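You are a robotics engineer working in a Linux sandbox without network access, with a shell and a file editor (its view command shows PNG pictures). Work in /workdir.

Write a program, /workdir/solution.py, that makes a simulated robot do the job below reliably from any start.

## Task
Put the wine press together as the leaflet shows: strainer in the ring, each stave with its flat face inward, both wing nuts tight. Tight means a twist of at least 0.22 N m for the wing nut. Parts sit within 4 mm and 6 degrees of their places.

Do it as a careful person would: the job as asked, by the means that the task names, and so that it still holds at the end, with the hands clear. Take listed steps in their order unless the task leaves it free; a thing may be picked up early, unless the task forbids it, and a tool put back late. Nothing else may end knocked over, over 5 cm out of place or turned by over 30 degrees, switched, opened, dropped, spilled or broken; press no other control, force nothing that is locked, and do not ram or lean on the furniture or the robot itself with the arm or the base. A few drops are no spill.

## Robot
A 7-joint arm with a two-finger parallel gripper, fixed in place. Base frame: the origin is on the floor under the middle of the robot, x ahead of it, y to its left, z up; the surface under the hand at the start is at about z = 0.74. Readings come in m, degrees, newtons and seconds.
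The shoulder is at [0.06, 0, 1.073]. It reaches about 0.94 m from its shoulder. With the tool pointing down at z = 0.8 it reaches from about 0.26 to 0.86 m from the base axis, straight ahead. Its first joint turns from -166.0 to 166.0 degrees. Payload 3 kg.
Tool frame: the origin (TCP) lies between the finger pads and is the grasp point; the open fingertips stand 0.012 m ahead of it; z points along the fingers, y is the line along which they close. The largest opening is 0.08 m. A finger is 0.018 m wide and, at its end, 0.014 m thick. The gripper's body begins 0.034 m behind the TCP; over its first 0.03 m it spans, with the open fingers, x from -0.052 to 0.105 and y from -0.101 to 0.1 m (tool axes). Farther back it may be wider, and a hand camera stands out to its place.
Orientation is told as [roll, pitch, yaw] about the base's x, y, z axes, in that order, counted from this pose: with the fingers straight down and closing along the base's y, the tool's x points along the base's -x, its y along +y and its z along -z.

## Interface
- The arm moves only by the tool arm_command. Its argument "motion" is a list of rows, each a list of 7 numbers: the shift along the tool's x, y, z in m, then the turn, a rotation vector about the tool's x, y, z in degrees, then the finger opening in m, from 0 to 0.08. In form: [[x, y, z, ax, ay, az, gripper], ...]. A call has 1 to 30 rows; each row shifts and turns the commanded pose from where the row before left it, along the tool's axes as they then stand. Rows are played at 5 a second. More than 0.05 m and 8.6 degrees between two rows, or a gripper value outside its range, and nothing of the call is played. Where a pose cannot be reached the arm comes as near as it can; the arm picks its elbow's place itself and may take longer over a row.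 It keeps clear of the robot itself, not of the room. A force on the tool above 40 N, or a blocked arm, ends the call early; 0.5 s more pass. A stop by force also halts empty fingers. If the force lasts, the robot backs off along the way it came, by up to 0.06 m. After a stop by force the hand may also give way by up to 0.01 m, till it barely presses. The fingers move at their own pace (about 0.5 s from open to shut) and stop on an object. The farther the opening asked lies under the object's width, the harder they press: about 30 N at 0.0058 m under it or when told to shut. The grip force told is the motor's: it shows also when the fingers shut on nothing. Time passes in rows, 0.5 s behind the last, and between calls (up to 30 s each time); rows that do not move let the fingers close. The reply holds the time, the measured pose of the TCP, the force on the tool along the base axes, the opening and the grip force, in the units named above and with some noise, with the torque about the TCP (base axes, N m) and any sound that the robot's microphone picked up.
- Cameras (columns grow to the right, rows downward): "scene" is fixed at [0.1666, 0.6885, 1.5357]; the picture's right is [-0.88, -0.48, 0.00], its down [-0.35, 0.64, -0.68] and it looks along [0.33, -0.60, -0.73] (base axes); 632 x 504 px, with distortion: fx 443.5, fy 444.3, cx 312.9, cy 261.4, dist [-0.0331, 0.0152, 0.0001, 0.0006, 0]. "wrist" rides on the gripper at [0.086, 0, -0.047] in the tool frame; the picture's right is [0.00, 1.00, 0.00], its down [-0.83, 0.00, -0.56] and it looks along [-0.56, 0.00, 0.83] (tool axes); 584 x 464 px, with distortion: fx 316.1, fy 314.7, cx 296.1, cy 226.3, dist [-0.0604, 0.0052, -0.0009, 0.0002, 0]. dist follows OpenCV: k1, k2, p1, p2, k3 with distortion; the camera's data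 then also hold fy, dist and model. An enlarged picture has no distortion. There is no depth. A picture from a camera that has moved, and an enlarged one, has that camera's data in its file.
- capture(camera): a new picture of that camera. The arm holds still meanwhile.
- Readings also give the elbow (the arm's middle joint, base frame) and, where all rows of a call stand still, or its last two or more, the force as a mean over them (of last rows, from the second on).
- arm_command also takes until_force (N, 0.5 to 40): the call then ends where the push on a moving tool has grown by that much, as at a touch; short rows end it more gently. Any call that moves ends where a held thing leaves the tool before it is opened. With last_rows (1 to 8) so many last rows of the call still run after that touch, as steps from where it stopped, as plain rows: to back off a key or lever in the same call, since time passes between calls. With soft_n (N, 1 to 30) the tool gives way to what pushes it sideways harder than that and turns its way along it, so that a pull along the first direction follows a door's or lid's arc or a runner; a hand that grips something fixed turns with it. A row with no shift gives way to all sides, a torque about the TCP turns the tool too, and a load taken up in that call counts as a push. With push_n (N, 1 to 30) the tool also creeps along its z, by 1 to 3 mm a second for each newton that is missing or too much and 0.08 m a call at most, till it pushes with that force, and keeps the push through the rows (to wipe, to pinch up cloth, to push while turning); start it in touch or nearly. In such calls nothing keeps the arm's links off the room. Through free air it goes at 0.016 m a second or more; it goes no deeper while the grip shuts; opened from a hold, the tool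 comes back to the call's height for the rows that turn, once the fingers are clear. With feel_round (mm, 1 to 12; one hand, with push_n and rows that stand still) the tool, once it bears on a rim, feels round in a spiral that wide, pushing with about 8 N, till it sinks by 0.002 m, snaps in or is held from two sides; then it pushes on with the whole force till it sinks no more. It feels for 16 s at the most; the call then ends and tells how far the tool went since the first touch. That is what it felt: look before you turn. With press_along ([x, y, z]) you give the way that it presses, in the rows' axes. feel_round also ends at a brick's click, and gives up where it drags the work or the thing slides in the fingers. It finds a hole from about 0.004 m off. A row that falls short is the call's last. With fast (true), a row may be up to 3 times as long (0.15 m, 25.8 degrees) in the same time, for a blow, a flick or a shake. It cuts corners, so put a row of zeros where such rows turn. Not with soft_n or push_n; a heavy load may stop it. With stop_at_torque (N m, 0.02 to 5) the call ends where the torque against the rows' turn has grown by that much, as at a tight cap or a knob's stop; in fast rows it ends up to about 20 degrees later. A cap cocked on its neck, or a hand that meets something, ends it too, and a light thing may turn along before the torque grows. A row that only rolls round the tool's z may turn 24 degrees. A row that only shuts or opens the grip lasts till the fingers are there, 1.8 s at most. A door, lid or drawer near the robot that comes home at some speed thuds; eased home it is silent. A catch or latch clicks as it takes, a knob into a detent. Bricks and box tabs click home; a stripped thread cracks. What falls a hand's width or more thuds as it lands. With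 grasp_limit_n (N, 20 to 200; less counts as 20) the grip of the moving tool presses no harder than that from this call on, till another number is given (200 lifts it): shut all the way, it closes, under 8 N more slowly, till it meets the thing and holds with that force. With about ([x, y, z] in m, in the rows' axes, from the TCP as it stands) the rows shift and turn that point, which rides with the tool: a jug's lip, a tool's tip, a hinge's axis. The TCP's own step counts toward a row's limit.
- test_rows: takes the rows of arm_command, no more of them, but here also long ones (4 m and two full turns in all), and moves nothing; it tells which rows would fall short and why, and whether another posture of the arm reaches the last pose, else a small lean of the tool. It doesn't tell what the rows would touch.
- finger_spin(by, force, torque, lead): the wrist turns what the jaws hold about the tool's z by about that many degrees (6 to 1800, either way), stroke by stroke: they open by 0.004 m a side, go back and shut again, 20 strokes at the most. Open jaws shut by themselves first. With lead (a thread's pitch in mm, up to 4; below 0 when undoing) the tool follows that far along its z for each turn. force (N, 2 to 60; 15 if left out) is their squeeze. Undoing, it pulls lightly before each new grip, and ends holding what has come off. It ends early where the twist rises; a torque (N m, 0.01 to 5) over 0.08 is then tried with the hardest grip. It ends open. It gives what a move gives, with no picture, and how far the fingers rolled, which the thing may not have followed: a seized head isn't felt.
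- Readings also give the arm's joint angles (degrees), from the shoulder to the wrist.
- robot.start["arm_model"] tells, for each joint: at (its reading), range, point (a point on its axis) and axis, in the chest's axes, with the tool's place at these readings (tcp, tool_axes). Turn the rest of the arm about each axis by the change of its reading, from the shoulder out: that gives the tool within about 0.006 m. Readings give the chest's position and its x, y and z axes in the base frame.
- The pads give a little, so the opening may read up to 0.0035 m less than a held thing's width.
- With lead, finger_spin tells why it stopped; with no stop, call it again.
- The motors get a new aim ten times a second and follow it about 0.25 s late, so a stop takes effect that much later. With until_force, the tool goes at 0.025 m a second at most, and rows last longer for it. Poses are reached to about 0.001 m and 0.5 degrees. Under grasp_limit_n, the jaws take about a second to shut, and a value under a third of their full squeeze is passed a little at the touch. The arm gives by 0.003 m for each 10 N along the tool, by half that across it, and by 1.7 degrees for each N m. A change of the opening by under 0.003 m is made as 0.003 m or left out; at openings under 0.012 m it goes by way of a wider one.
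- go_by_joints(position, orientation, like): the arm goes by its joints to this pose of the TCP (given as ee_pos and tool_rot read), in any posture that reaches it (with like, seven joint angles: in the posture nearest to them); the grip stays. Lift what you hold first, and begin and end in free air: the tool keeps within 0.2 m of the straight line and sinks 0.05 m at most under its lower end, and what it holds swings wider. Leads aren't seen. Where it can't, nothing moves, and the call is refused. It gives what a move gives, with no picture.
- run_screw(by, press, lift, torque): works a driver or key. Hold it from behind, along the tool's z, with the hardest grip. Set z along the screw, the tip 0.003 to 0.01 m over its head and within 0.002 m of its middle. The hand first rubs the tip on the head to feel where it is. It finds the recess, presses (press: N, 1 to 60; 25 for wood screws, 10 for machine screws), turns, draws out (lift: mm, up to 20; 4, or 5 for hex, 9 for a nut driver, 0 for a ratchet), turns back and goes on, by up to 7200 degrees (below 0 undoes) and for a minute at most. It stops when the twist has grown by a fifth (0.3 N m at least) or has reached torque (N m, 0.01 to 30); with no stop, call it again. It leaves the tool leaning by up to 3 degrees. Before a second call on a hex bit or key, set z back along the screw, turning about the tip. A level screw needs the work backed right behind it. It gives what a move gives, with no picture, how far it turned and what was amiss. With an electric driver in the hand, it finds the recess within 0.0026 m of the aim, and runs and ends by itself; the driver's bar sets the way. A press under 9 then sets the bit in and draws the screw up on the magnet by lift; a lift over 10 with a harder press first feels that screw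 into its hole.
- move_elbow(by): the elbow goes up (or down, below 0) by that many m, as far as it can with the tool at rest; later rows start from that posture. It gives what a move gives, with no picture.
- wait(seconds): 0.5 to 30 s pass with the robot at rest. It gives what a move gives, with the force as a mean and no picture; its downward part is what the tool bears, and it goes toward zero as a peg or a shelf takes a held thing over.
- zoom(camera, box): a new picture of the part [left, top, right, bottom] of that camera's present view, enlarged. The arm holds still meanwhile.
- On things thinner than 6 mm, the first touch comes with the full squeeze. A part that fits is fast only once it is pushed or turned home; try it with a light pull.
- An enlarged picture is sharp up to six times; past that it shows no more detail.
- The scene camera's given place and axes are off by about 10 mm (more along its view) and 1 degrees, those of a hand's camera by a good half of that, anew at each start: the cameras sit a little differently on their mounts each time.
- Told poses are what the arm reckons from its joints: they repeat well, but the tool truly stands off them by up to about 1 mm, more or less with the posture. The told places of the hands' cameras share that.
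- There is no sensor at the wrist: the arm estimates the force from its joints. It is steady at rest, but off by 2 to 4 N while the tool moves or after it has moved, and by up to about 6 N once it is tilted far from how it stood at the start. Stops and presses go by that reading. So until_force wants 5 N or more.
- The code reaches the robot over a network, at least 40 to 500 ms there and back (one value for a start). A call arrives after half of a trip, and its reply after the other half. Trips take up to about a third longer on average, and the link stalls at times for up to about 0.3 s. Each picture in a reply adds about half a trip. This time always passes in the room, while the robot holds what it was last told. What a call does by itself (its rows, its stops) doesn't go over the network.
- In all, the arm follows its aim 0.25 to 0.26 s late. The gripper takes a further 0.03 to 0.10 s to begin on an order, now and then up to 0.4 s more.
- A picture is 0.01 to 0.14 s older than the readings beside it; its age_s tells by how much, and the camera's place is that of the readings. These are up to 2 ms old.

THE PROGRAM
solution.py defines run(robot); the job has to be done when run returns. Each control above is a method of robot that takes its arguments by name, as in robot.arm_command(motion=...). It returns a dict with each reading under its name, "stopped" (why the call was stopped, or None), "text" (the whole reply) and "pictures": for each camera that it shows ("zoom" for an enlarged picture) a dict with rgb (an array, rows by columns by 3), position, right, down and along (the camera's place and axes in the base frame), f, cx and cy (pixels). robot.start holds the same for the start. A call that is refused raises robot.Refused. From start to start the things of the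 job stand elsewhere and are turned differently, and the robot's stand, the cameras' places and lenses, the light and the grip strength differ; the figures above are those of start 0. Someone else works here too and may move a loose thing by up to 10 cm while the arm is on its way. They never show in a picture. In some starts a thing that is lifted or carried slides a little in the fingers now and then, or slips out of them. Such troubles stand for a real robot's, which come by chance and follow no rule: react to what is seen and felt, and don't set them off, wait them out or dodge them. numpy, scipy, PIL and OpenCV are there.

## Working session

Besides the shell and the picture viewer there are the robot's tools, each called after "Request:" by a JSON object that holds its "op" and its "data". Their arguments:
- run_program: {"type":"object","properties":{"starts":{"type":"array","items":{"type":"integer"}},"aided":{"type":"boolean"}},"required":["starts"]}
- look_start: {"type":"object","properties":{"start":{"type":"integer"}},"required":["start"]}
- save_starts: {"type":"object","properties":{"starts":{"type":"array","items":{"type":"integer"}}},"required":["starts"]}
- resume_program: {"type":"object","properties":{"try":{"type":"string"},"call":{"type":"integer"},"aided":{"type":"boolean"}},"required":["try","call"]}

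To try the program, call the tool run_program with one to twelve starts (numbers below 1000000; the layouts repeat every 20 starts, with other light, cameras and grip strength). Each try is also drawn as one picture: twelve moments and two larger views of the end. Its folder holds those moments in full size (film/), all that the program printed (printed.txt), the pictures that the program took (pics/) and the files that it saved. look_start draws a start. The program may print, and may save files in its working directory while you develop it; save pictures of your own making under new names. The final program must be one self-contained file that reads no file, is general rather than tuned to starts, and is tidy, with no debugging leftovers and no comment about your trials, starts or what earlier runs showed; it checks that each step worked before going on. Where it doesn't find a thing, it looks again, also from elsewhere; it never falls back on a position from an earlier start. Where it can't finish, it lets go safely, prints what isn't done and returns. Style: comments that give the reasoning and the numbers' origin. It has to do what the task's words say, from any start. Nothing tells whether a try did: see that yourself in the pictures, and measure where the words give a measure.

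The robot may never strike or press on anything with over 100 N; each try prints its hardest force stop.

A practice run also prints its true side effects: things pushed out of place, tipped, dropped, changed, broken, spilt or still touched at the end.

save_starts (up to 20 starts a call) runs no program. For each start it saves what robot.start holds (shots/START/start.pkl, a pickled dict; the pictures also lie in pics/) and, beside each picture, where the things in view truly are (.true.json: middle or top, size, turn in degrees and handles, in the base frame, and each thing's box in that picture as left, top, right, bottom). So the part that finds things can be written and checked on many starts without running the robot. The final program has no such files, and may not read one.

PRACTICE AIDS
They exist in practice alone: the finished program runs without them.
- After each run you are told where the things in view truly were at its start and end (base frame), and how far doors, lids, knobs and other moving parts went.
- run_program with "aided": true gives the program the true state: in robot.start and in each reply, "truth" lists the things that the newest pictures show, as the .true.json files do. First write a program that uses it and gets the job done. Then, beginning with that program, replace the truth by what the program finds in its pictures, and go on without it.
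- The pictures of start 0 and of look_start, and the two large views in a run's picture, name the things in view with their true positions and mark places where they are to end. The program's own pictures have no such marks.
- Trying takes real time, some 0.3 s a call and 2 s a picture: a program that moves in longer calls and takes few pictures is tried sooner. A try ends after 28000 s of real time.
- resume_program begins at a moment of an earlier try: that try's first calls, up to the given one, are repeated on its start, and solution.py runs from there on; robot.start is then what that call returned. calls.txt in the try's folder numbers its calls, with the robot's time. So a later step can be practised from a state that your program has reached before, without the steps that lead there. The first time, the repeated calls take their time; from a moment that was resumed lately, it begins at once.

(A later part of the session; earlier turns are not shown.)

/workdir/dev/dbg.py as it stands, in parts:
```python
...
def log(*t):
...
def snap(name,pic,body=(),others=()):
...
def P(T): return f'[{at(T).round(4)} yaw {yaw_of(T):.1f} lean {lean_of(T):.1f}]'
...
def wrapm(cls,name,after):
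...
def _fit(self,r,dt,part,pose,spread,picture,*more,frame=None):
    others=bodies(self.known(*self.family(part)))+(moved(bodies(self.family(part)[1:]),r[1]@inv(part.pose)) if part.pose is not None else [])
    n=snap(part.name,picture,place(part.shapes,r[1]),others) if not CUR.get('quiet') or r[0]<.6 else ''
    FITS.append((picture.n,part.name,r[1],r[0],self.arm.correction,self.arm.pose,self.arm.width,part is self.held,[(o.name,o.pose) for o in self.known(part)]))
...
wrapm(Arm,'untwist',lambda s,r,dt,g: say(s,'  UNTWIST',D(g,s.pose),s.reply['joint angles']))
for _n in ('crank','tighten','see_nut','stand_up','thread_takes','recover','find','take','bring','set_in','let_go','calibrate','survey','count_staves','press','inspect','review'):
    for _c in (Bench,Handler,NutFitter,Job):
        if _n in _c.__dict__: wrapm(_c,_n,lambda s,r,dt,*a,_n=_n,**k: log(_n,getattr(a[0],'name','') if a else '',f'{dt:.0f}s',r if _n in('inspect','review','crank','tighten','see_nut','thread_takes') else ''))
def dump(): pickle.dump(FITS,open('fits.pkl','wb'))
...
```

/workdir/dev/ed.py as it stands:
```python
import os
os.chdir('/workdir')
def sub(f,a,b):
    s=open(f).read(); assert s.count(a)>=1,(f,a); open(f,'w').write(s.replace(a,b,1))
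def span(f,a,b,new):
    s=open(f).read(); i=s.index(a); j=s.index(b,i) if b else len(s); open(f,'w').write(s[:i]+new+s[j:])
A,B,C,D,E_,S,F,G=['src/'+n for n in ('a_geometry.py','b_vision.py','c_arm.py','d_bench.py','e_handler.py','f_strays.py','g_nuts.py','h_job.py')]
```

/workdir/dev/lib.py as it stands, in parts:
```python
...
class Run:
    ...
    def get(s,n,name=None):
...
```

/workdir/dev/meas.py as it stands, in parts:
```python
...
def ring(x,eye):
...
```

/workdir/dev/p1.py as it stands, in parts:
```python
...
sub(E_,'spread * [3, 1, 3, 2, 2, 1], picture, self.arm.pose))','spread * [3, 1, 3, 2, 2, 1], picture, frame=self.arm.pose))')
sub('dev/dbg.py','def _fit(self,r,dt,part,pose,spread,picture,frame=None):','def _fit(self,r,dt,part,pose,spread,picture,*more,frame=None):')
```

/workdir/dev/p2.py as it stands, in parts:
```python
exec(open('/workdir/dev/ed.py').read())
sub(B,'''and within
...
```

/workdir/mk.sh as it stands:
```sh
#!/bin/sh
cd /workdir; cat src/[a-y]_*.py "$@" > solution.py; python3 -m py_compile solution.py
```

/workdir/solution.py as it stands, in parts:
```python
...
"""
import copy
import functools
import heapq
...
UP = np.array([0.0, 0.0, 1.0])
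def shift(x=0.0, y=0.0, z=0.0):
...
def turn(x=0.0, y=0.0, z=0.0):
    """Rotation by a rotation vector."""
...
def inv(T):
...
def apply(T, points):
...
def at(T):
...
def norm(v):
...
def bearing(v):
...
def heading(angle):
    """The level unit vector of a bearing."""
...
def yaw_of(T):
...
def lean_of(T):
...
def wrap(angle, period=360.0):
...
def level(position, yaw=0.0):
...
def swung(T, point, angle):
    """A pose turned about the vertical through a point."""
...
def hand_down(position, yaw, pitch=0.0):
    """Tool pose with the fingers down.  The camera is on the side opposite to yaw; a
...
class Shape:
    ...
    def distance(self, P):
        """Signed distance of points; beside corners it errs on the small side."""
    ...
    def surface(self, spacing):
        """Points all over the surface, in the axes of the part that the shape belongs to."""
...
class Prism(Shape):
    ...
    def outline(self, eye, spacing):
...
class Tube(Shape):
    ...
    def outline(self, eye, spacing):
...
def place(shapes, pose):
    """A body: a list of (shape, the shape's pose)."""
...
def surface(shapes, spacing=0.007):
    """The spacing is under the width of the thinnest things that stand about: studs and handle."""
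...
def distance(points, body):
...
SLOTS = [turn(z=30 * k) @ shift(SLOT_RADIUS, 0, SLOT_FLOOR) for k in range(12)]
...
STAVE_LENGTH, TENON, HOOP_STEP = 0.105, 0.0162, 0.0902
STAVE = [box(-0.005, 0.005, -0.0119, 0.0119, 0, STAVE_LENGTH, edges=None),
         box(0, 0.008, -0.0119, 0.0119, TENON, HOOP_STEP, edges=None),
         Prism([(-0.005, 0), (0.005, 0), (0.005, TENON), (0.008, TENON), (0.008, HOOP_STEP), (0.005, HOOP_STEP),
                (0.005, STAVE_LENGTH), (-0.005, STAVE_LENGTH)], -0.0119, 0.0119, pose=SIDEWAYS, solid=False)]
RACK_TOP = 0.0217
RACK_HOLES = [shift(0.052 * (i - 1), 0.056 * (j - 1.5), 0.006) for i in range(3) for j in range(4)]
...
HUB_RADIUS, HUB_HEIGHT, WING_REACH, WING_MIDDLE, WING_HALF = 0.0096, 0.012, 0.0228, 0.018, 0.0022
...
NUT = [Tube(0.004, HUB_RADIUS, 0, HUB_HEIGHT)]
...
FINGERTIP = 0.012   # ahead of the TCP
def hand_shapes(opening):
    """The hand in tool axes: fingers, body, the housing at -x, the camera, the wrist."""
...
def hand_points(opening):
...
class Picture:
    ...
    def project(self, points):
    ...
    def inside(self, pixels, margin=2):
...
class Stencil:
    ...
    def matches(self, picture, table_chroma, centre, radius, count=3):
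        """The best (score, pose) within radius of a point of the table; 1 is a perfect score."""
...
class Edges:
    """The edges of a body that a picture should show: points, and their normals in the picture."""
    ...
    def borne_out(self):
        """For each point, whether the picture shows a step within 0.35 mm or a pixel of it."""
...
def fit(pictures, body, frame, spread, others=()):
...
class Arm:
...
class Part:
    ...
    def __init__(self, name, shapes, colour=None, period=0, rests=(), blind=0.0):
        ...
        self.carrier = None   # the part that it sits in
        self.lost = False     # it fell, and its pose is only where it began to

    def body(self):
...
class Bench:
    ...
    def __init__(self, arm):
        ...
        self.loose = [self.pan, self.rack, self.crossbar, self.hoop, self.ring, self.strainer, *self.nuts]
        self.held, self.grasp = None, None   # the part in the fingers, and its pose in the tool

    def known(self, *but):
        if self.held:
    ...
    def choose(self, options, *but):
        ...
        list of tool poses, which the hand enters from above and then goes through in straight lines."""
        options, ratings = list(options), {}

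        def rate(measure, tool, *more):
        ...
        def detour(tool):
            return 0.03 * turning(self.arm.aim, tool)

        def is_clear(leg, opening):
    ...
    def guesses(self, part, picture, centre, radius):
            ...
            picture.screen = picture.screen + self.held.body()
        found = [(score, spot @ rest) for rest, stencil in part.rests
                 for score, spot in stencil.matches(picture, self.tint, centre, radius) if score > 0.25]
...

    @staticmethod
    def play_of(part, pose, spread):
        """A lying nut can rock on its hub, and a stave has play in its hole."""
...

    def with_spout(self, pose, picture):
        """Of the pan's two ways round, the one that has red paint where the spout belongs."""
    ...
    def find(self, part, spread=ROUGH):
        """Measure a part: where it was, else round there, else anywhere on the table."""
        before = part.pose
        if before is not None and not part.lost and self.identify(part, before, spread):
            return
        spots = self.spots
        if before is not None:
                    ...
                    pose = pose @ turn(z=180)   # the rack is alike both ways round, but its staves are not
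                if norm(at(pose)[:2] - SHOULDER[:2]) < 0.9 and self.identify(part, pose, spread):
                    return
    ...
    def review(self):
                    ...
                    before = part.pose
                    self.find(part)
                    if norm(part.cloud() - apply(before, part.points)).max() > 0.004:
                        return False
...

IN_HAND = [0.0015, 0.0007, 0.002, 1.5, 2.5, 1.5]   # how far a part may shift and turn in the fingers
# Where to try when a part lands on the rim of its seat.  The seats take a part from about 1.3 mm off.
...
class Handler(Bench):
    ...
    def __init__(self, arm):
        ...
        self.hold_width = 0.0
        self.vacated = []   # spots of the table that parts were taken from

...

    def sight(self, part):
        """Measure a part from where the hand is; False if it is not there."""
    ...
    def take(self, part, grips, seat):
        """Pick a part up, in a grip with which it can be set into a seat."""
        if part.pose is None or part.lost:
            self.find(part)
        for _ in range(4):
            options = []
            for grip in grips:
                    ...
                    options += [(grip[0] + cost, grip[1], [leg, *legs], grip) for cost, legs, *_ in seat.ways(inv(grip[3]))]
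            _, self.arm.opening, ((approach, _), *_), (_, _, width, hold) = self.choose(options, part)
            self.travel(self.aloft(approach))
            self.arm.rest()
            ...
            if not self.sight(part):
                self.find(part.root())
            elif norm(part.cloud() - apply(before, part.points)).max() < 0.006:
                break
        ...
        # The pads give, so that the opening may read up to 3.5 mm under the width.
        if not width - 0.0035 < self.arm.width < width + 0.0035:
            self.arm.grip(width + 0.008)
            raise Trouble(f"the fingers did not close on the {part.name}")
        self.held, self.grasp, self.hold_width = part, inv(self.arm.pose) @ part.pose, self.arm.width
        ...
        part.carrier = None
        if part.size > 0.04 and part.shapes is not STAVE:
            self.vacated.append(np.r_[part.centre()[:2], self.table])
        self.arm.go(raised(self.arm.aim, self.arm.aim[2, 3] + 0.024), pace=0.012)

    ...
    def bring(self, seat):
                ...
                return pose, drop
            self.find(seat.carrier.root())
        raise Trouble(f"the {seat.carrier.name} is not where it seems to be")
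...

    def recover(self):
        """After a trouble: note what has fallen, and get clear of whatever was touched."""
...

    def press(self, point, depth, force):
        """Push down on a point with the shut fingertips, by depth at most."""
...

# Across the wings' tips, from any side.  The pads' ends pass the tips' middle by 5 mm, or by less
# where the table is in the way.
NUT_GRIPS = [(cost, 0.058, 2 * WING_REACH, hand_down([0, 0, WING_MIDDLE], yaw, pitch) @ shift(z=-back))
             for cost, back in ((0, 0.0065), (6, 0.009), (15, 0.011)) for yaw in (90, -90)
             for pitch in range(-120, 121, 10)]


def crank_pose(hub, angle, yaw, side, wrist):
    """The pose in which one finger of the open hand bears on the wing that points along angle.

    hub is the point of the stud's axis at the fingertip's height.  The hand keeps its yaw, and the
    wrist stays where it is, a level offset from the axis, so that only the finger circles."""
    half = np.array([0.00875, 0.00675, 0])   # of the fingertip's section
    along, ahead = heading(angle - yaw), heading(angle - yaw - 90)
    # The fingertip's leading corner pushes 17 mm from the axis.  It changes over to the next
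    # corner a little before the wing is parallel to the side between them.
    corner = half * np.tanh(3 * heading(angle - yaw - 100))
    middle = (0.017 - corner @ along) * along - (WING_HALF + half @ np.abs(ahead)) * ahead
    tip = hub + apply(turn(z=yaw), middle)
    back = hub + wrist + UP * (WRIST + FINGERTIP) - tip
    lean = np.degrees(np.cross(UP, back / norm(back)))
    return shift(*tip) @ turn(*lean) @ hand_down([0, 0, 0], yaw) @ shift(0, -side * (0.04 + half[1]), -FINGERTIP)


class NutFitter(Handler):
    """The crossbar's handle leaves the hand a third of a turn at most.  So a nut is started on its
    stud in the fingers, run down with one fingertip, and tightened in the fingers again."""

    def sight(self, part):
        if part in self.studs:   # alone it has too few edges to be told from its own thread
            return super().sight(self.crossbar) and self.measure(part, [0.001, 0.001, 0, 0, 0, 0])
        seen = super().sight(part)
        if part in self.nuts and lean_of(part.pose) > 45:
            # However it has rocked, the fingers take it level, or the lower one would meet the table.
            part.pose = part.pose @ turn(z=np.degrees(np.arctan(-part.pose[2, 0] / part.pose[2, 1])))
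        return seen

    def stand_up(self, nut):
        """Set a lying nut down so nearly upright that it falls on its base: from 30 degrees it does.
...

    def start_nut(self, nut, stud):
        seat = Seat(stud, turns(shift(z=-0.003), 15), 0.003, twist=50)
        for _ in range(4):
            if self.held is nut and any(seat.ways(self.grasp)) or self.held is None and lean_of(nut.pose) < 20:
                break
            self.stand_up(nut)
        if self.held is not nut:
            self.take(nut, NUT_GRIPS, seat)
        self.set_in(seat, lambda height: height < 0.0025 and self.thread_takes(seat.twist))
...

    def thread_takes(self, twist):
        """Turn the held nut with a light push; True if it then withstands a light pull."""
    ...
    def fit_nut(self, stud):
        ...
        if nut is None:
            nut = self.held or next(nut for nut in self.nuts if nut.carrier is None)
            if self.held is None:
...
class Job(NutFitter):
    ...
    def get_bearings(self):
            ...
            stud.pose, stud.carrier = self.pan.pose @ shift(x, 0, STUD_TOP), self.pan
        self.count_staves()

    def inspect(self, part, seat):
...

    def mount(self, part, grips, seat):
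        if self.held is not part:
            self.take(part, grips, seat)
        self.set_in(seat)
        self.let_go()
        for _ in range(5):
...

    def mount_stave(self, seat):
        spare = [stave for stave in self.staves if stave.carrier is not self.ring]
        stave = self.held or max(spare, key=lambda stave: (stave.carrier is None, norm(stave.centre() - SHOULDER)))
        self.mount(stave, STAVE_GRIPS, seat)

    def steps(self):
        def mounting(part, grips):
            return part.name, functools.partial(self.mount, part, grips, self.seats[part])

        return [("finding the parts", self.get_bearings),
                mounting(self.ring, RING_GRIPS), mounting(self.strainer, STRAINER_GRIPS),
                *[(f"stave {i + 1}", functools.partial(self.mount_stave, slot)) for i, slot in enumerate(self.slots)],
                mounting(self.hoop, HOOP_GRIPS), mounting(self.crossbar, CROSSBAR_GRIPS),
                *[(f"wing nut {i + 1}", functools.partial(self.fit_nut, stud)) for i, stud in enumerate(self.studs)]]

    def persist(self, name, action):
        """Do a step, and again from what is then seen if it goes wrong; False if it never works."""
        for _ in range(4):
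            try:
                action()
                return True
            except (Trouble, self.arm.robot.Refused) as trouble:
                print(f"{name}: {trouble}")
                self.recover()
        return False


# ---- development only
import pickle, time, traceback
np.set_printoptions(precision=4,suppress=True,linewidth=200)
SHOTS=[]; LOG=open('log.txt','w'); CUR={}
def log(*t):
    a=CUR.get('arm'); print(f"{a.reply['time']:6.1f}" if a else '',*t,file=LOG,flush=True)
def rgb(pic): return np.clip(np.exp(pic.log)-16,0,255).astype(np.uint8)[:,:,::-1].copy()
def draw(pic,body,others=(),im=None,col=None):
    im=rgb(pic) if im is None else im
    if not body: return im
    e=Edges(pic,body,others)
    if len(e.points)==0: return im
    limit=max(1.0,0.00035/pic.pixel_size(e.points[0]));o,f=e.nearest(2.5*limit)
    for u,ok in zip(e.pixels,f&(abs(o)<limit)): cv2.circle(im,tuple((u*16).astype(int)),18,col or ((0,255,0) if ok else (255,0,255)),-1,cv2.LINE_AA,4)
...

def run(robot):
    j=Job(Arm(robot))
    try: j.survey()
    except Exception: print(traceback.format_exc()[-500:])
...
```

```bash
cd /workdir; cat > /tmp/e.py <<'EOF'
exec(open('/workdir/dev/ed.py').read())
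# ---- bench
sub(D,"""        self.lost = False     # it fell, and its pose is only where it began to
""","""        self.lost = False     # it fell, and its pose is only a guess
        self.attempts = 0     # at mounting it
""")
sub(D,"""        self.held, self.grasp = None, None   # the part in the fingers, and its pose in the tool
""","""        self.held, self.grasp = None, None   # the part in the fingers, and its pose in the tool
        self.setbacks = 0   # in the present step
""")
sub(D,"""        options, ratings = list(options), {}
""","""        options, ratings, random = list(options), {}, np.random.default_rng(self.setbacks)
""")
sub(D,"""            return 0.03 * turning(self.arm.aim, tool)
""","""            \"\"\"After a setback chance has a say, so that the next attempt is not just the same.\"\"\"
            return 0.03 * turning(self.arm.aim, tool) + 3 * self.setbacks * random.random()
""")
span(D,"        found = [(score, spot @ rest) for rest, stencil in part.rests","    @staticmethod\n    def play_of",'''        others = [other for other in self.known(*self.family(part)) if other is not self.held and not other.lost]
        twins = [other for other in others if other.shapes is part.shapes]
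        larger = [other for other in others if other.size > part.size and other is not self.rack]
        rack, found = bodies(other for other in others if other is self.rack), []
        for rest, stencil in part.rests:
            for score, spot in stencil.matches(picture, self.tint, centre, radius):
                if (score > 0.25 and all(norm((at(spot) - twin.centre())[:2]) > 0.012 for twin in twins)
                        and all(norm((at(spot) - other.centre())[:2]) > 0.4 * other.size for other in larger)):
                    on_rack = distance(at(spot) + 0.01 * UP, rack) < 0
                    found.append((score, shift(z=RACK_TOP * on_rack) @ spot @ rest))
        return sorted(found, key=lambda guess: -guess[0])

    def identify(self, part, pose, spread=ROUGH):
        """Look closely where a part seems to be; True if it is there."""
        self.put(part, pose)
        self.fill_rack()
        self.look_at(part.centre())
        picture = self.picture_of(part, 0.03)
        trials = []
        for _, guess in [(0, pose)] + self.guesses(part, picture, np.r_[part.centre()[:2], self.table], 0.03):
            if part is self.pan:
                guess = self.with_spout(guess, picture)
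            elif part is self.rack:
                guess = min(guess, guess @ turn(z=180), key=lambda T: abs(wrap(yaw_of(T) - yaw_of(pose))))
            for yaw in (0, 10, 20) if part is self.ring else (0,):   # the stencil does not tell the slots
                trials.append(self.fitted(part, swung(guess, apply(guess, part.middle), yaw),
                                          self.play_of(part, guess, spread), picture))
        share, pose = max(trials, key=lambda trial: trial[0])
        if share > SURE:
            self.put(part, pose)
            part.lost = False
        return share > SURE

''')
span(D,"    @staticmethod\n    def play_of","    def with_spout",'''    def play_of(self, part, pose, spread):
        """A lying nut can rock on its hub, a stave has play in its hole, and what has fallen onto
        something else may lie aslant."""
        if part.lost and apply(pose, part.points)[:, 2].min() > self.table + 0.01:
            return np.add(spread, [0, 0, 0.004, 4, 4, 0])
        if part.shapes is NUT:
            return np.add(spread, [0, 0, -0.0004, 2, 7, 2] if lean_of(pose) > 45 else [0, 0, -0.0004, 0, 0, 4])
        return np.add(spread, [0, 0, 0, 1, 1, 0]) if part.shapes is STAVE else spread

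''')
sub(D,'''        before = part.pose
        if before is not None and not part.lost and self.identify(part, before, spread):
            return
''','''        part = part.root()
        before = part.pose
        if before is not None and self.identify(part, before, spread):
            return
''')
sub(D,'''        """Measure a part: where it was, else round there, else anywhere on the table."""''','''        """Measure a part, or what it sits in: where it was, else round there, else anywhere on the table."""''')
sub(D,"if norm(at(pose)[:2] - SHOULDER[:2]) < 0.9 and self.identify(part, pose, spread):","if distance(at(pose), self.top) < 0 and self.identify(part, pose, spread):")

# ---- handler
sub(E_,'''IN_HAND = [''','''# Across the wings' tips, from any side.  The pads' ends pass the tips' middle by 5 mm, or by less
# where the table is in the way.
NUT_GRIPS = [(cost, 0.058, 2 * WING_REACH, hand_down([0, 0, WING_MIDDLE], yaw, pitch) @ shift(z=-back))
             for cost, back in ((0, 0.0065), (6, 0.009), (15, 0.011)) for yaw in (90, -90)
             for pitch in range(-120, 121, 10)]
# Where something is in the way of that, a nut can be moved by its hub: round it if it stands, and by
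# its two faces, with one finger between the wings, if it lies.
HUB_GRIPS = [(30, 0.034, 2 * HUB_RADIUS, hand_down([0, 0, 0.014], yaw, pitch))
             for yaw in (0, 180) for pitch in range(-45, 46, 15)]
HUB_GRIPS += [(30, 0.044, 0.0145, shift(z=0.007) @ turn(x=side + tipped) @ hand_down([0, 0, 0.006], yaw, pitch))
              for side in (90, -90) for tipped in (0, 28, -28) for yaw in (0, 180) for pitch in range(-45, 46, 15)]


def stray_grips():
    """On a stave that lies anyhow.  The flatter the hand comes, the nearer it keeps to the end on its
    side, so that the stave stays clear of the palm.  The fingertips pass its axis by up to 4 mm."""
    grips, stave = [], surface(STAVE)
    for (width, yaw), half, pitch in itertools.product(((0.013, 90), (0.0238, 0)), (0, 180), range(-150, 151, 10)):
        for slide, (cost, past) in itertools.product((0, 0.015, -0.015), ((0, 0.004), (10, 0.001))):
            along = 0.035 * np.cos(np.radians(pitch)) + slide
            tool = hand_down([0.0015, 0, STAVE_LENGTH / 2 + along], yaw + half, pitch) @ shift(z=past - FINGERTIP)
            tool = tool @ shift(z=-0.009 / np.tan(np.radians(np.clip(abs(wrap(pitch, 180)), 40, 90))))
            if abs(along) < 0.035 and distance(stave, place(hand_shapes(0.08)[4:], tool)).min() > 0.004:
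                grips.append((cost + 300 * abs(slide), width + 0.01, width, tool))
    return grips


GRIPS = {"ring": RING_GRIPS, "strainer": STRAINER_GRIPS, "stave": STAVE_GRIPS, "hoop": HOOP_GRIPS,
         "crossbar": CROSSBAR_GRIPS, "wing nut": NUT_GRIPS}
MOVING_GRIPS = {**GRIPS, "stave": stray_grips(), "wing nut": NUT_GRIPS + HUB_GRIPS}
# (cost, pose) in which to set a part down on the table.  From a lean of 30 degrees a nut falls on its
# base; lying down is for when the arm cannot turn a part upright in one go.
LANDINGS = {"stave": [(0, STANDING)] + [(100, rest) for rest, _ in STAVE_RESTS],
            "wing nut": [(100 if abs(lean) > 30 else 0.3 * abs(lean), resting(NUT, turn(x=lean)))
                         for lean in (0, 15, -15, 28, -28, 90, -90, 118, -118)]}

IN_HAND = [''')
span(E_,"        self.vacated = []","    def sight(self, part):","\n")
sub(E_,'''        if part.pose is None or part.lost:
            self.find(part)
        for _ in range(4):
            options = []''','''        for _ in range(4):
            options = []''')
sub(E_,"                self.find(part.root())\n","                self.find(part)\n")
sub(E_,"self.find(seat.carrier.root())","self.find(seat.carrier)")
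sub(E_,'''        if not width - 0.0035 < self.arm.width < width + 0.0035:
            self.arm.grip(width + 0.008)
''','''        if not width - 0.0035 < self.arm.width < width + 0.2 * opening:
            self.arm.grip(opening)
''')
sub(E_,'''            _, self.arm.opening, ((approach, _), *_), (_, _, width, hold) = self.choose(options, part)
''','''            _, self.arm.opening, ((approach, _), *_), (_, opening, width, hold) = self.choose(options, part)
''')
sub(E_,'''        if part.size > 0.04 and part.shapes is not STAVE:
            self.vacated.append(np.r_[part.centre()[:2], self.table])
''','')
span(E_,"    def recover(self):","    def press(",'''    def free_spots(self, part):
        """Three points of the table that are in easy reach and have the most room round them."""
        radii, ways = (grid.ravel() for grid in np.meshgrid(np.arange(0.36, 0.66, 0.03), np.arange(-150, 150, 4)))
        spots = (SHOULDER + radii[:, None] * heading(ways)) * [1, 1, 0] + UP * self.table
        gaps = [norm(spots[:, None, :2] - other.cloud()[::7, :2]).min(1) for other in self.known(part)]
        room = np.min([*gaps, distance(spots, self.fixtures), -2 * distance(spots, self.top)], axis=0)
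        merit = np.minimum(room, 0.16) - 0.15 * abs(radii - 0.5) - 0.05 * norm(spots - part.centre())
        chosen = []
        for _ in range(3):
            chosen.append(spots[merit.argmax()])
            merit[norm(spots - chosen[-1]) < 0.08] = -np.inf
        return chosen

    def set_down(self, part):
        """Move a part to a free spot of the table, upright if the arm can manage that."""
        landings = LANDINGS.get(part.name, [(0, STANDING)])
        costs, poses = zip(*[(cost + 3 * rank, level(spot, yaw) @ pose) for rank, spot in enumerate(self.free_spots(part))
                             for yaw in range(0, 360, 30) for cost, pose in landings])
        seat = Seat(None, poses, costs=costs)
        if self.held is not part:
            self.take(part, MOVING_GRIPS[part.name], seat)
        self.set_in(seat, lambda height: True)
        self.let_go(0.012)
        self.find(part)

    def install(self, part, seat, holds=None):
        """Bring a part into its seat, by way of the table if it lies badly or hangs badly in the fingers."""
        if part.pose is None or part.lost:
            self.find(part)
        for _ in range(6):
            if self.held or lean_of(part.pose) < 30:
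                with contextlib.suppress(Stuck):
                    if self.held is None:
                        self.take(part, GRIPS[part.name], seat)
                    return self.set_in(seat, holds)
            self.set_down(part)
        raise Stuck(f"the {part.name} cannot be brought to its place")

    def recover(self):
        """After a trouble: note what has fallen, and get clear of whatever was touched."""
        self.arm.rest()
        if self.held and self.arm.width < 0.002:
            self.known()
            part, self.held = self.held, None
            part.lost = True
            while part.cloud()[:, 2].min() > self.table + 0.002 and self.room(part.cloud()) > 0:
                part.pose = shift(z=-0.002) @ part.pose
        rise = np.clip(self.aloft(self.arm.aim)[2, 3] - self.arm.aim[2, 3], 0, 0.03)
        self.arm.play(line(self.arm.aim, raised(self.arm.aim, self.arm.aim[2, 3] + rise), 0.01))

''')
sub(A,"import copy\n","import contextlib\nimport copy\n")

# ---- nuts
span(F,"# Across the wings' tips","\ndef crank_pose","")
sub(F,"class NutFitter(Handler):","class NutFitter(Retriever):")
span(F,"    def stand_up(self, nut):","    def thread_takes",'''    def start_nut(self, nut, stud):
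        seat = Seat(stud, turns(shift(z=-0.003), 15), 0.003, twist=50)
        nut.attempts += 1
        self.install(nut, seat, lambda height: height < 0.0025 and self.thread_takes(seat.twist))
        self.let_go(0.012)
        nut.carrier = stud

''')
sub(F,"nut = self.held or next(nut for nut in self.nuts if nut.carrier is None)","nut = self.held or min((nut for nut in self.nuts if nut.carrier is None), key=lambda nut: nut.attempts)")

# ---- strays
sub(S,"count=6","count=20")
open(S,'a').write('''

def stave_flip(x=0, z=0):
    """A stave's pose turned about the middle of its board."""
    return shift(z=STAVE_LENGTH / 2) @ turn(x=x) @ turn(z=z) @ shift(z=-STAVE_LENGTH / 2)


class Retriever(Handler):
    """A stave that slips may come to lie anyhow, on the rack or against it, so it is sought in space."""

    def stave_fit(self, stave, poses, spread, pictures):
        """The best (agreement, pose) of a stave near any of some poses; spread is in its own axes."""
        others, trials = bodies(other for other in self.known(stave) if not other.lost), [(0.0, poses[0])]
        for pose in poses:
            share, pose = self.fitted(stave, pose, spread, *pictures, frame=pose @ shift(*stave.middle))
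            points = apply(pose, stave.points)
            shown = sum(np.mean(picture.inside(picture.project(points))) > 0.6 for picture in pictures)
            # Its ends may be in a hole, of which the models know nothing.
            if (shown > 1 and points[:, 2].min() > self.table - 0.004
                    and distance(points[abs(stave.points[:, 2] - STAVE_LENGTH / 2) < 0.03], others).min() > -0.004):
                trials.append((share, pose))
        return max(trials, key=lambda trial: trial[0])

    def scan(self, stave, centre):
        """Likely poses of a stave within 0.14 m of a point of the table, from four pictures."""
        span = np.arange(-0.14, 0.141, 0.004)
        known = bodies(other for other in self.known(stave) if not other.lost)
        floor = centre + np.stack(np.meshgrid(span, span, [0.0]), -1).reshape(-1, 3)
        pictures = []
        for yaw, pitch in ((0, 34), (-75, 5), (45, 0), (165, 5)):
            self.look_at(centre, bearing(centre - SHOULDER) + yaw, pitch)
            pictures.append(self.arm.picture(centre + 1.3 * (floor - centre)))
        # It can be high up only where it has the press to lean on.
        points = np.vstack([floor + UP * z for z in np.arange(0.006, 0.125, 0.004)])
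        points = points[(points[:, 2] < self.table + 0.075) | (norm((points - self.pan.centre())[:, :2]) < 0.1)]
        bars = bar_poses(pictures, points[distance(points, known) > 0.002], self.table, known)
        tries = [[bar @ turn(z=roll) @ shift(*-stave.middle) for roll in range(0, 180, 45)] for bar in bars]
        holes = [self.rack.pose @ hole for hole in RACK_HOLES] + [self.ring.pose @ slot for slot in SLOTS]
        tries += [[hole] for hole in holes if norm((at(hole) - centre)[:2]) < 0.15]
        found = [self.stave_fit(stave, poses, [0.003, 0.003, 0.008, 3, 3, 12], pictures) for poses in tries]
        return [pose for share, pose in sorted(found, key=lambda trial: -trial[0])[:2] if share > 0.52]

    def identify(self, part, pose, spread=ROUGH):
        """A stave is seen from three sides, which tells its faces and its ends apart."""
        if part.shapes is not STAVE:
            return super().identify(part, pose, spread)
        part.pose, pictures = pose, []
        across = bearing(pose[:3, 2]) + 90 if 30 < lean_of(pose) < 150 else yaw_of(pose)
        for yaw, pitch in ((across, -5), (across + 90, 20), (across + 180, -5)):
            self.look_at(part.centre(), yaw, pitch)
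            pictures.append(self.picture_of(part, 0.014))
        for spread in ([0.002, 0.002, 0.003, 3, 3, 6], [0.001, 0.001, 0.001, 1, 1, 2]):
            share, pose = self.stave_fit(part, [pose, pose @ stave_flip(z=180)], spread, pictures)
        if share < 0.6:   # models laid on the rack or on plank joints reach 0.55
            return False
        this, other = (np.mean([self.cross_cuts(part, way, picture) for picture in pictures])
                       for way in (pose, pose @ stave_flip(x=180)))
        # What is already known of its ends holds unless the pictures clearly say otherwise.
        part.pose, part.lost = pose @ stave_flip(x=180 * (other > this + 0.1 * (not part.lost))), False
        return True

    def cross_cuts(self, stave, pose, picture):
        """How well a picture bears out both the ends and the steps of a stave.  The foot is 1.4 mm
        longer than the head, so that upside down only one of the two kinds can fit."""
        _, pose = self.fitted(stave, pose, [0.0004, 0.0004, 0.001, 0.3, 0.3, 0.5], picture,
                              frame=pose @ shift(*stave.middle))
        edges = Edges(picture, place(STAVE, pose), bodies(self.known(stave)))
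        heights = apply(inv(pose), edges.points)[:, 2]
        kinds = [np.isclose(heights[:, None], cuts, atol=1e-5).any(1) for cuts in ([0, STAVE_LENGTH], [TENON, HOOP_STEP])]
        return min(edges.borne_out()[kind].mean() if kind.any() else 0.0 for kind in kinds)

    def find(self, part, spread=ROUGH):
        if part.shapes is not STAVE:
            return super().find(part, spread)
        if part.carrier:
            super().find(part.carrier)
        fell = part.pose
        if not part.lost and self.identify(part, fell):
            return
        part.carrier, part.lost, scanned = None, True, []
        for centre in (at(fell), at(self.rack.pose), at(self.pan.pose)):
            centre = np.r_[centre[:2], self.table]
            if all(norm(centre - other) > 0.04 for other in scanned):
                if any(self.identify(part, pose) for pose in self.scan(part, centre)):
                    return
                scanned.append(centre)
        part.pose = fell
        super().find(part)
''')

# ---- job
sub(G,'''        self.count_staves()
''','''        self.find(self.crossbar)
        self.count_staves()
''')
sub(G,'''    def mount(self, part, grips, seat):
        if self.held is not part:
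            self.take(part, grips, seat)
        self.set_in(seat)
''','''    def mount(self, part, seat):
        part.attempts += 1
        self.install(part, seat)
''')
span(G,"    def mount_stave(self, seat):",None,'''    def mount_stave(self, seat):
        """A fallen stave is easier to get once the rack is empty, unless it is in the way at the press.
        Of those in the rack the far ones go first, while the near ones need not be reached over."""
        def rank(stave):
            at_press = norm((stave.centre() - self.pan.centre())[:2]) < 0.12
            return 0 if stave.carrier else -1 if at_press else 1, stave.attempts, -norm(stave.centre() - SHOULDER)

        self.mount(self.held or min((stave for stave in self.staves if stave.carrier is not self.ring), key=rank), seat)

    def steps(self):
        def mounting(part):
            return part.name, functools.partial(self.mount, part, self.seats[part])

        return [("finding the parts", self.get_bearings), mounting(self.ring), mounting(self.strainer),
                *[(f"stave {i + 1}", functools.partial(self.mount_stave, slot)) for i, slot in enumerate(self.slots)],
                mounting(self.hoop), mounting(self.crossbar),
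                *[(f"wing nut {i + 1}", functools.partial(self.fit_nut, stud)) for i, stud in enumerate(self.studs)]]

    def persist(self, name, action, tries=6):
        """Do a step, and again from what is then seen if it goes wrong; False if it never works."""
        for self.setbacks in range(tries):
            try:
                if self.setbacks:
                    self.recover()
                if self.held and self.setbacks in (2, 4):   # a fresh grip may do better
                    self.set_down(self.held)
                action()
                return True
            except (Trouble, self.arm.robot.Refused) as trouble:
                print(f"{name}: {trouble}")
        return False

    def withdraw(self):
        """Set down what is still held, and take the hand up and back, clear of everything."""
        self.recover()
        if self.held:
            self.set_down(self.held)
        self.travel(drawn_in(raised(self.arm.aim, self.ceiling() + 0.15), 0.4))


def run(robot):
    job = Job(Arm(robot))
    undone = list(itertools.dropwhile(lambda step: job.persist(*step), job.steps()))
    if not job.persist("clearing the hand", job.withdraw, 2) and job.held:
        job.persist("letting go", job.release, 2)
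    print("Not done: " + ", ".join(name for name, _ in undone) if undone else "The wine press is assembled.")
''')
sub(G,'''

def run(robot):''','''
    def release(self):
        """The last resort: lower the held part until something bears it, and open the fingers."""
        self.descend(shift(z=self.table - 0.002 - self.outline(self.arm.aim)[:, 2].min()) @ self.arm.aim)
        self.let_go()


def run(robot):''')
sub('dev/dbg.py',"for _n in ('crank','tighten','see_nut','stand_up',","for _n in ('scan','identify','cross_cuts','set_down','crank','tighten','see_nut',")
sub('dev/dbg.py',"for _c in (Bench,Handler,NutFitter,Job):","for _c in (Bench,Handler,Retriever,NutFitter,Job):")
sub('dev/dbg.py',"r if _n in('inspect',","r if _n in('identify','cross_cuts','inspect',")
sub('dev/dbg.py',"n=snap(part.name,picture,place(part.shapes,r[1]),others) if not CUR.get('quiet') or r[0]<.6 else ''","if len(more)==3 and r[0]<.5: return\n    n=snap(part.name,picture,place(part.shapes,r[1]),others) if not more or r[0]>.55 else ''")
EOF
python3 /tmp/e.py; cat > dev/e5.py <<'EOF'

_steps=Job.steps
def _s(self):
    def logged(name,action):
        def go(): log('=====',name,self.setbacks); action()
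        return name,go
    return [logged(*s) for s in _steps(self) if not any(s[0].startswith(k) for k in SKIP)]
Job.steps=_s
_run=run
SKIP=()
def run(robot):
    t=time.time()
    try: _run(robot)
    except Exception: print(traceback.format_exc()[-900:])
    dump(); print('real',round(time.time()-t))
EOF
./mk.sh dev/dbg.py dev/e5.py; python3 -m pyflakes solution.py 2>/dev/null | head; cd dev; python3 - <<'EOF'
import time; t=time.time()
from lib import *
print(time.time()-t,{k:len(v) for k,v in MOVING_GRIPS.items()})
# lying stave: fingertip heights and feasibility
for rest,_ in STAVE_RESTS[::2]:
    out=[]
    for c,o,w,T in MOVING_GRIPS['stave']:
        tool=rest@T
        if tool[2,2]<-.45 and c==0:
            out.append((round(lean_of(tool@turn(y=180))),round(lean_of(T@turn(y=180))),w,round(apply(tool,hand_points(o))[:,2].min()*1e3,1),round(apply(T,hand_points(o))[:,2].min()*1e3)))
    print(sorted(set(out)))
EOF
```

```text
1.069481372833252 {'ring': 48, 'strainer': 48, 'stave': 600, 'hoop': 48, 'crossbar': 6, 'wing nut': 248}
[(0, 90, 0.0238, np.float64(2.5), -52), (0, 90, 0.0238, np.float64(2.5), 1), (10, 80, 0.0238, np.float64(2.6), -37), (10, 80, 0.0238, np.float64(2.6), 17), (10, 100, 0.0238, np.float64(2.6), -71), (10, 100, 0.0238, np.float64(2.6), -50), (20, 70, 0.0238, np.float64(2.7), -19), (20, 70, 0.0238, np.float64(2.7), 35), (20, 110, 0.0238, np.float64(2.7), -99), (30, 60, 0.0238, np.float64(-5.1), 54), (30, 60, 0.0238, np.float64(3.0), 3), (30, 120, 0.0238, np.float64(-5.1), -145), (30, 120, 0.0238, np.float64(3.0), -145), (40, 50, 0.0238, np.float64(-23.0), 70), (40, 50, 0.0238, np.float64(3.4), 26), (40, 130, 0.0238, np.float64(-23.0), -185), (40, 130, 0.0238, np.float64(3.4), -185), (50, 40, 0.0238, np.float64(-40.0), 79), (50, 40, 0.0238, np.float64(3.9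), 52), (50, 140, 0.0238, np.float64(-40.0), -220), (50, 140, 0.0238, np.float64(3.9), -220), (60, 30, 0.0238, np.float64(-58.1), 84), (60, 30, 0.0238, np.float64(-6.7), 76), (60, 150, 0.0238, np.float64(-58.1), -244), (60, 150, 0.0238, np.float64(-6.7), -244)]
[(0, 90, 0.013, np.float64(7.9), -52), (0, 90, 0.013, np.float64(7.9), 1), (10, 80, 0.013, np.float64(8.0), -37), (10, 80, 0.013, np.float64(8.0), 17), (10, 100, 0.013, np.float64(8.0), -71), (10, 100, 0.013, np.float64(8.0), -50), (20, 70, 0.013, np.float64(8.1), -19), (20, 70, 0.013, np.float64(8.1), 35), (20, 110, 0.013, np.float64(8.1), -99), (30, 60, 0.013, np.float64(0.3), 54), (30, 60, 0.013, np.float64(8.4), 3), (30, 120, 0.013, np.float64(0.3), -145), (30, 120, 0.013, np.float64(8.4), -145), (40, 50, 0.013, np.float64(-17.6), 70), (40, 50, 0.013, np.float64(8.8), 26), (40, 130, 0.013, np.float64(-17.6), -185), (40, 130, 0.013, np.float64(8.8), -185), (50, 40, 0.013, np.float64(-34.6), 79), (50, 40, 0.013, np.float64(9.3), 52), (50, 140, 0.013, np.float64(-34.6), -220), (50, 140, 0.013, np.float64(9.3), -220), (60, 30, 0.013, np.float64(-52.7), 84), (60, 30, 0.013, np.float64(-1.3), 76), (60, 150, 0.013, np.float64(-52.7), -244), (60, 150, 0.013, np.float64(-1.3), -244)]
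```

```bash
cd /workdir; cat > dev/e9.py <<'EOF'

DROPS={3:(0.0,1),7:(0.18,2),13:(0.06,0)}
_bring=Handler.bring
def _b(self,seat):
    a=self.arm
    if self.held.name=='stave' and seat.carrier:
        CUR['k']=CUR.get('k',0)+1
        if CUR['k'] in DROPS:
            h,extra=DROPS[CUR['k']]
            top=raised(a.aim,a.aim[2,3]+h+.004); way=line(a.aim,top)
            more=arc(top,raised(level(at(self.pan.pose))@shift(z=top[2,3]-.74)@turn(y=180)@turn(z=90),top[2,3])) if h>.1 else [top@shift(.006*k,.004*k) for k in (1,1,1,1,1)]
            n=len(way)+extra; way=(way+more)[:n+3]; rows=a.rows(way)
            for r in rows[n-1:]: r[6]=0.03
            a.note(a.robot.arm_command(motion=rows)); a.aim=a.pose; a.opening=.03; a.go(raised(a.aim,a.aim[2,3]+.02)); a.grip(0.0)
            raise Trouble('injected drop')
    return _bring(self,seat)
Handler.bring=_b
def _idt(self,r,dt,part,*a,**k):
    if part.name=='stave' and r:
        t=self.arm.robot.capture(camera='wrist').get('truth',[]); CUR['n']+=1
        t=[(round(norm(np.array(q['centre'])-part.centre())*1e3,1),q['tilt'],q['yaw']) for q in t if 'oak' in q['name']]
        log('  TRUTH',min(t,default=None),'believed',P(part.pose))
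wrapm(Retriever,'identify',_idt)
EOF
./mk.sh dev/dbg.py dev/e5.py dev/e9.py
```

```text
(no output)
```

Request:
{"op": "run_program", "data": {"starts": [6,15], "aided": true}}

```text
start 6: the program ran to its end; ended at 1797 s after 1244 calls; force stops 0; side effects: press stave on the floor; picture: runs/025_start6/film.png
truly, at the start (base frame, m): press pan middle [0.451, 0.355, 0.838], turned -136.0 degrees; stave ring middle [0.235, 0.505, 0.75], turned 112.0 degrees; round strainer middle [0.848, 0.114, 0.756], turned -29.0 degrees; oak stave middle [0.642, 0.332, 0.798], turned -154.0 degrees; oak stave middle [0.667, 0.281, 0.798], turned -154.0 degrees; oak stave middle [0.691, 0.231, 0.798], turned -154.0 degrees; oak stave middle [0.716, 0.18, 0.798], turned -154.0 degrees; oak stave middle [0.689, 0.354, 0.798], turned -154.0 degrees; oak stave middle [0.714, 0.304, 0.798], turned -154.0 degrees; oak stave middle [0.738, 0.253, 0.798], turned -154.0 degrees; oak stave middle [0.762, 0.203, 0.798], turned -154.0 degrees; oak stave middle [0.736, 0.377, 0.798], turned -154.0 degrees; oak stave middle [0.76, 0.327, 0.798], turned -154.0 degrees; oak stave middle [0.785, 0.276, 0.798], turned -154.0 degrees; oak stave middle [0.809, 0.226, 0.798], turned -154.0 degrees; basket hoop middle [0.06, 0.615, 0.749], turned -24.0 degrees
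truly, at the end (base frame, m): press pan middle [0.451, 0.355, 0.838], turned -136.0 degrees; stave ring middle [0.459, 0.347, 0.795], turned 44.0 degrees; round strainer middle [0.46, 0.347, 0.801], turned -15.0 degrees; oak stave middle [0.596, 0.058, 0.792], turned 92.0 degrees; oak stave middle [0.476, 0.403, 0.842], turned 74.0 degrees; oak stave middle [0.502, 0.387, 0.842], turned 44.0 degrees; oak stave middle [0.516, 0.36, 0.842], turned 14.0 degrees; oak stave middle [0.446, 0.403, 0.842], turned 104.0 degrees; oak stave middle [0.618, 0.263, 0.757], turned 15.0 degrees; oak stave middle [0.419, 0.389, 0.842], turned 134.0 degrees; oak stave middle [0.515, 0.33, 0.842], turned -16.0 degrees; oak stave middle [0.403, 0.363, 0.842], turned 164.0 degrees; oak stave middle [0.549, 0.19, 0.012], turned -29.0 degrees; oak stave middle [0.5, 0.304, 0.842], turned -46.0 degrees; oak stave middle [0.198, 0.44, 0.746], turned -163.0 degrees; basket hoop middle [0.06, 0.615, 0.749], turned -24.0 degrees
stave 1: the arm did not get to its aim (stopped in row 4: the held thing left the tool; the commanded pose is now the measured one)
stave 2: the arm did not get to its aim (stopped in row 4: the held thing left the tool; the commanded pose is now the measured one)
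stave 2: the arm did not get to its aim (stopped in row 3: the held thing left the tool; the commanded pose is now the measured one)
stave 3: injected drop
stave 3: the arm did not get to its aim (stopped in row 3: the held thing left the tool; the commanded pose is now the measured one)
stave 3: the arm did not get to its aim (stopped in row 11: the held thing left the tool; the commanded pose is now the measured one)
stave 5: injected drop
stave 5: no pose of the hand is both in reach and clear
stave 7: the hand met something on its way to the stave
stave 7: the arm did not get to its aim (stopped in row 24: the held thing left the tool; the commanded pose is now the measured one)
stave 9: the arm did not get to its aim (stopped in row 4: the held thing left the tool; the commanded pose is now the measured one)
stave 9: the arm did not get to its aim (out of reach)
stave 9: the arm did not get to its aim (out of reach)
stave 9: it found no way there; nothing moved
stave 9: it found no way there; nothing moved
stave 9: the arm did not get to its aim (out of reach)
Not done: stave 9, stave 10, stave 11, stave 12, hoop, crossbar, wing nut 1, wing nut 2
real 1663

start 15: the program ran to its end; ended at 1384 s after 1076 calls; force stops 0; side effects: none; picture: runs/025_start15/film.png
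truly, at the start (base frame, m): press pan middle [0.592, 0.445, 0.838], turned 46.0 degrees; stave ring middle [0.421, 0.298, 0.75], turned 39.0 degrees; round strainer middle [0.533, 0.175, 0.756], turned -175.0 degrees; oak stave middle [0.612, 0.257, 0.798], turned -135.0 degrees; oak stave middle [0.652, 0.217, 0.798], turned -135.0 degrees; oak stave middle [0.691, 0.178, 0.798], turned -135.0 degrees; oak stave middle [0.731, 0.138, 0.798], turned -135.0 degrees; oak stave middle [0.649, 0.294, 0.798], turned -135.0 degrees; oak stave middle [0.689, 0.254, 0.798], turned -135.0 degrees; oak stave middle [0.728, 0.214, 0.798], turned -135.0 degrees; oak stave middle [0.768, 0.175, 0.798], turned -135.0 degrees; oak stave middle [0.686, 0.331, 0.798], turned -135.0 degrees; oak stave middle [0.725, 0.291, 0.798], turned -135.0 degrees; oak stave middle [0.765, 0.251, 0.798], turned -135.0 degrees; oak stave middle [0.804, 0.211, 0.798], turned -135.0 degrees; basket hoop middle [0.086, 0.627, 0.749], turned -25.0 degrees
truly, at the end (base frame, m): press pan middle [0.592, 0.445, 0.838], turned 46.0 degrees; stave ring middle [0.583, 0.452, 0.795], turned 104.0 degrees; round strainer middle [0.583, 0.452, 0.801], turned -160.0 degrees; oak stave middle [0.623, 0.41, 0.842], turned -46.0 degrees; oak stave middle [0.655, 0.179, 0.765], turned -135.0 degrees; oak stave middle [0.596, 0.395, 0.842], turned -77.0 degrees; oak stave middle [0.655, 0.126, 0.754], turned 45.0 degrees; oak stave middle [0.566, 0.396, 0.842], turned -106.0 degrees; oak stave middle [0.54, 0.412, 0.842], turned -136.0 degrees; oak stave middle [0.526, 0.438, 0.842], turned -166.0 degrees; oak stave middle [0.325, 0.365, 0.746], turned 118.0 degrees; oak stave middle [0.526, 0.469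, 0.842], turned 164.0 degrees; oak stave middle [0.543, 0.494, 0.842], turned 133.0 degrees; oak stave middle [0.569, 0.509, 0.842], turned 103.0 degrees; oak stave middle [0.599, 0.508, 0.842], turned 74.0 degrees; basket hoop middle [0.086, 0.627, 0.749], turned -25.0 degrees
stave 3: injected drop
stave 6: injected drop
stave 9: the arm did not get to its aim (stopped in row 4: the held thing left the tool; the commanded pose is now the measured one)
stave 10: injected drop
stave 10: the hand met something on its way to the stave
stave 10: the arm did not get to its aim (out of reach)
stave 10: the stave cannot be brought to its place
stave 10: the stave is no longer where it was
stave 10: no pose of the hand is both in reach and clear
Not done: stave 10, stave 11, stave 12, hoop, crossbar, wing nut 1, wing nut 2
real 1336
```

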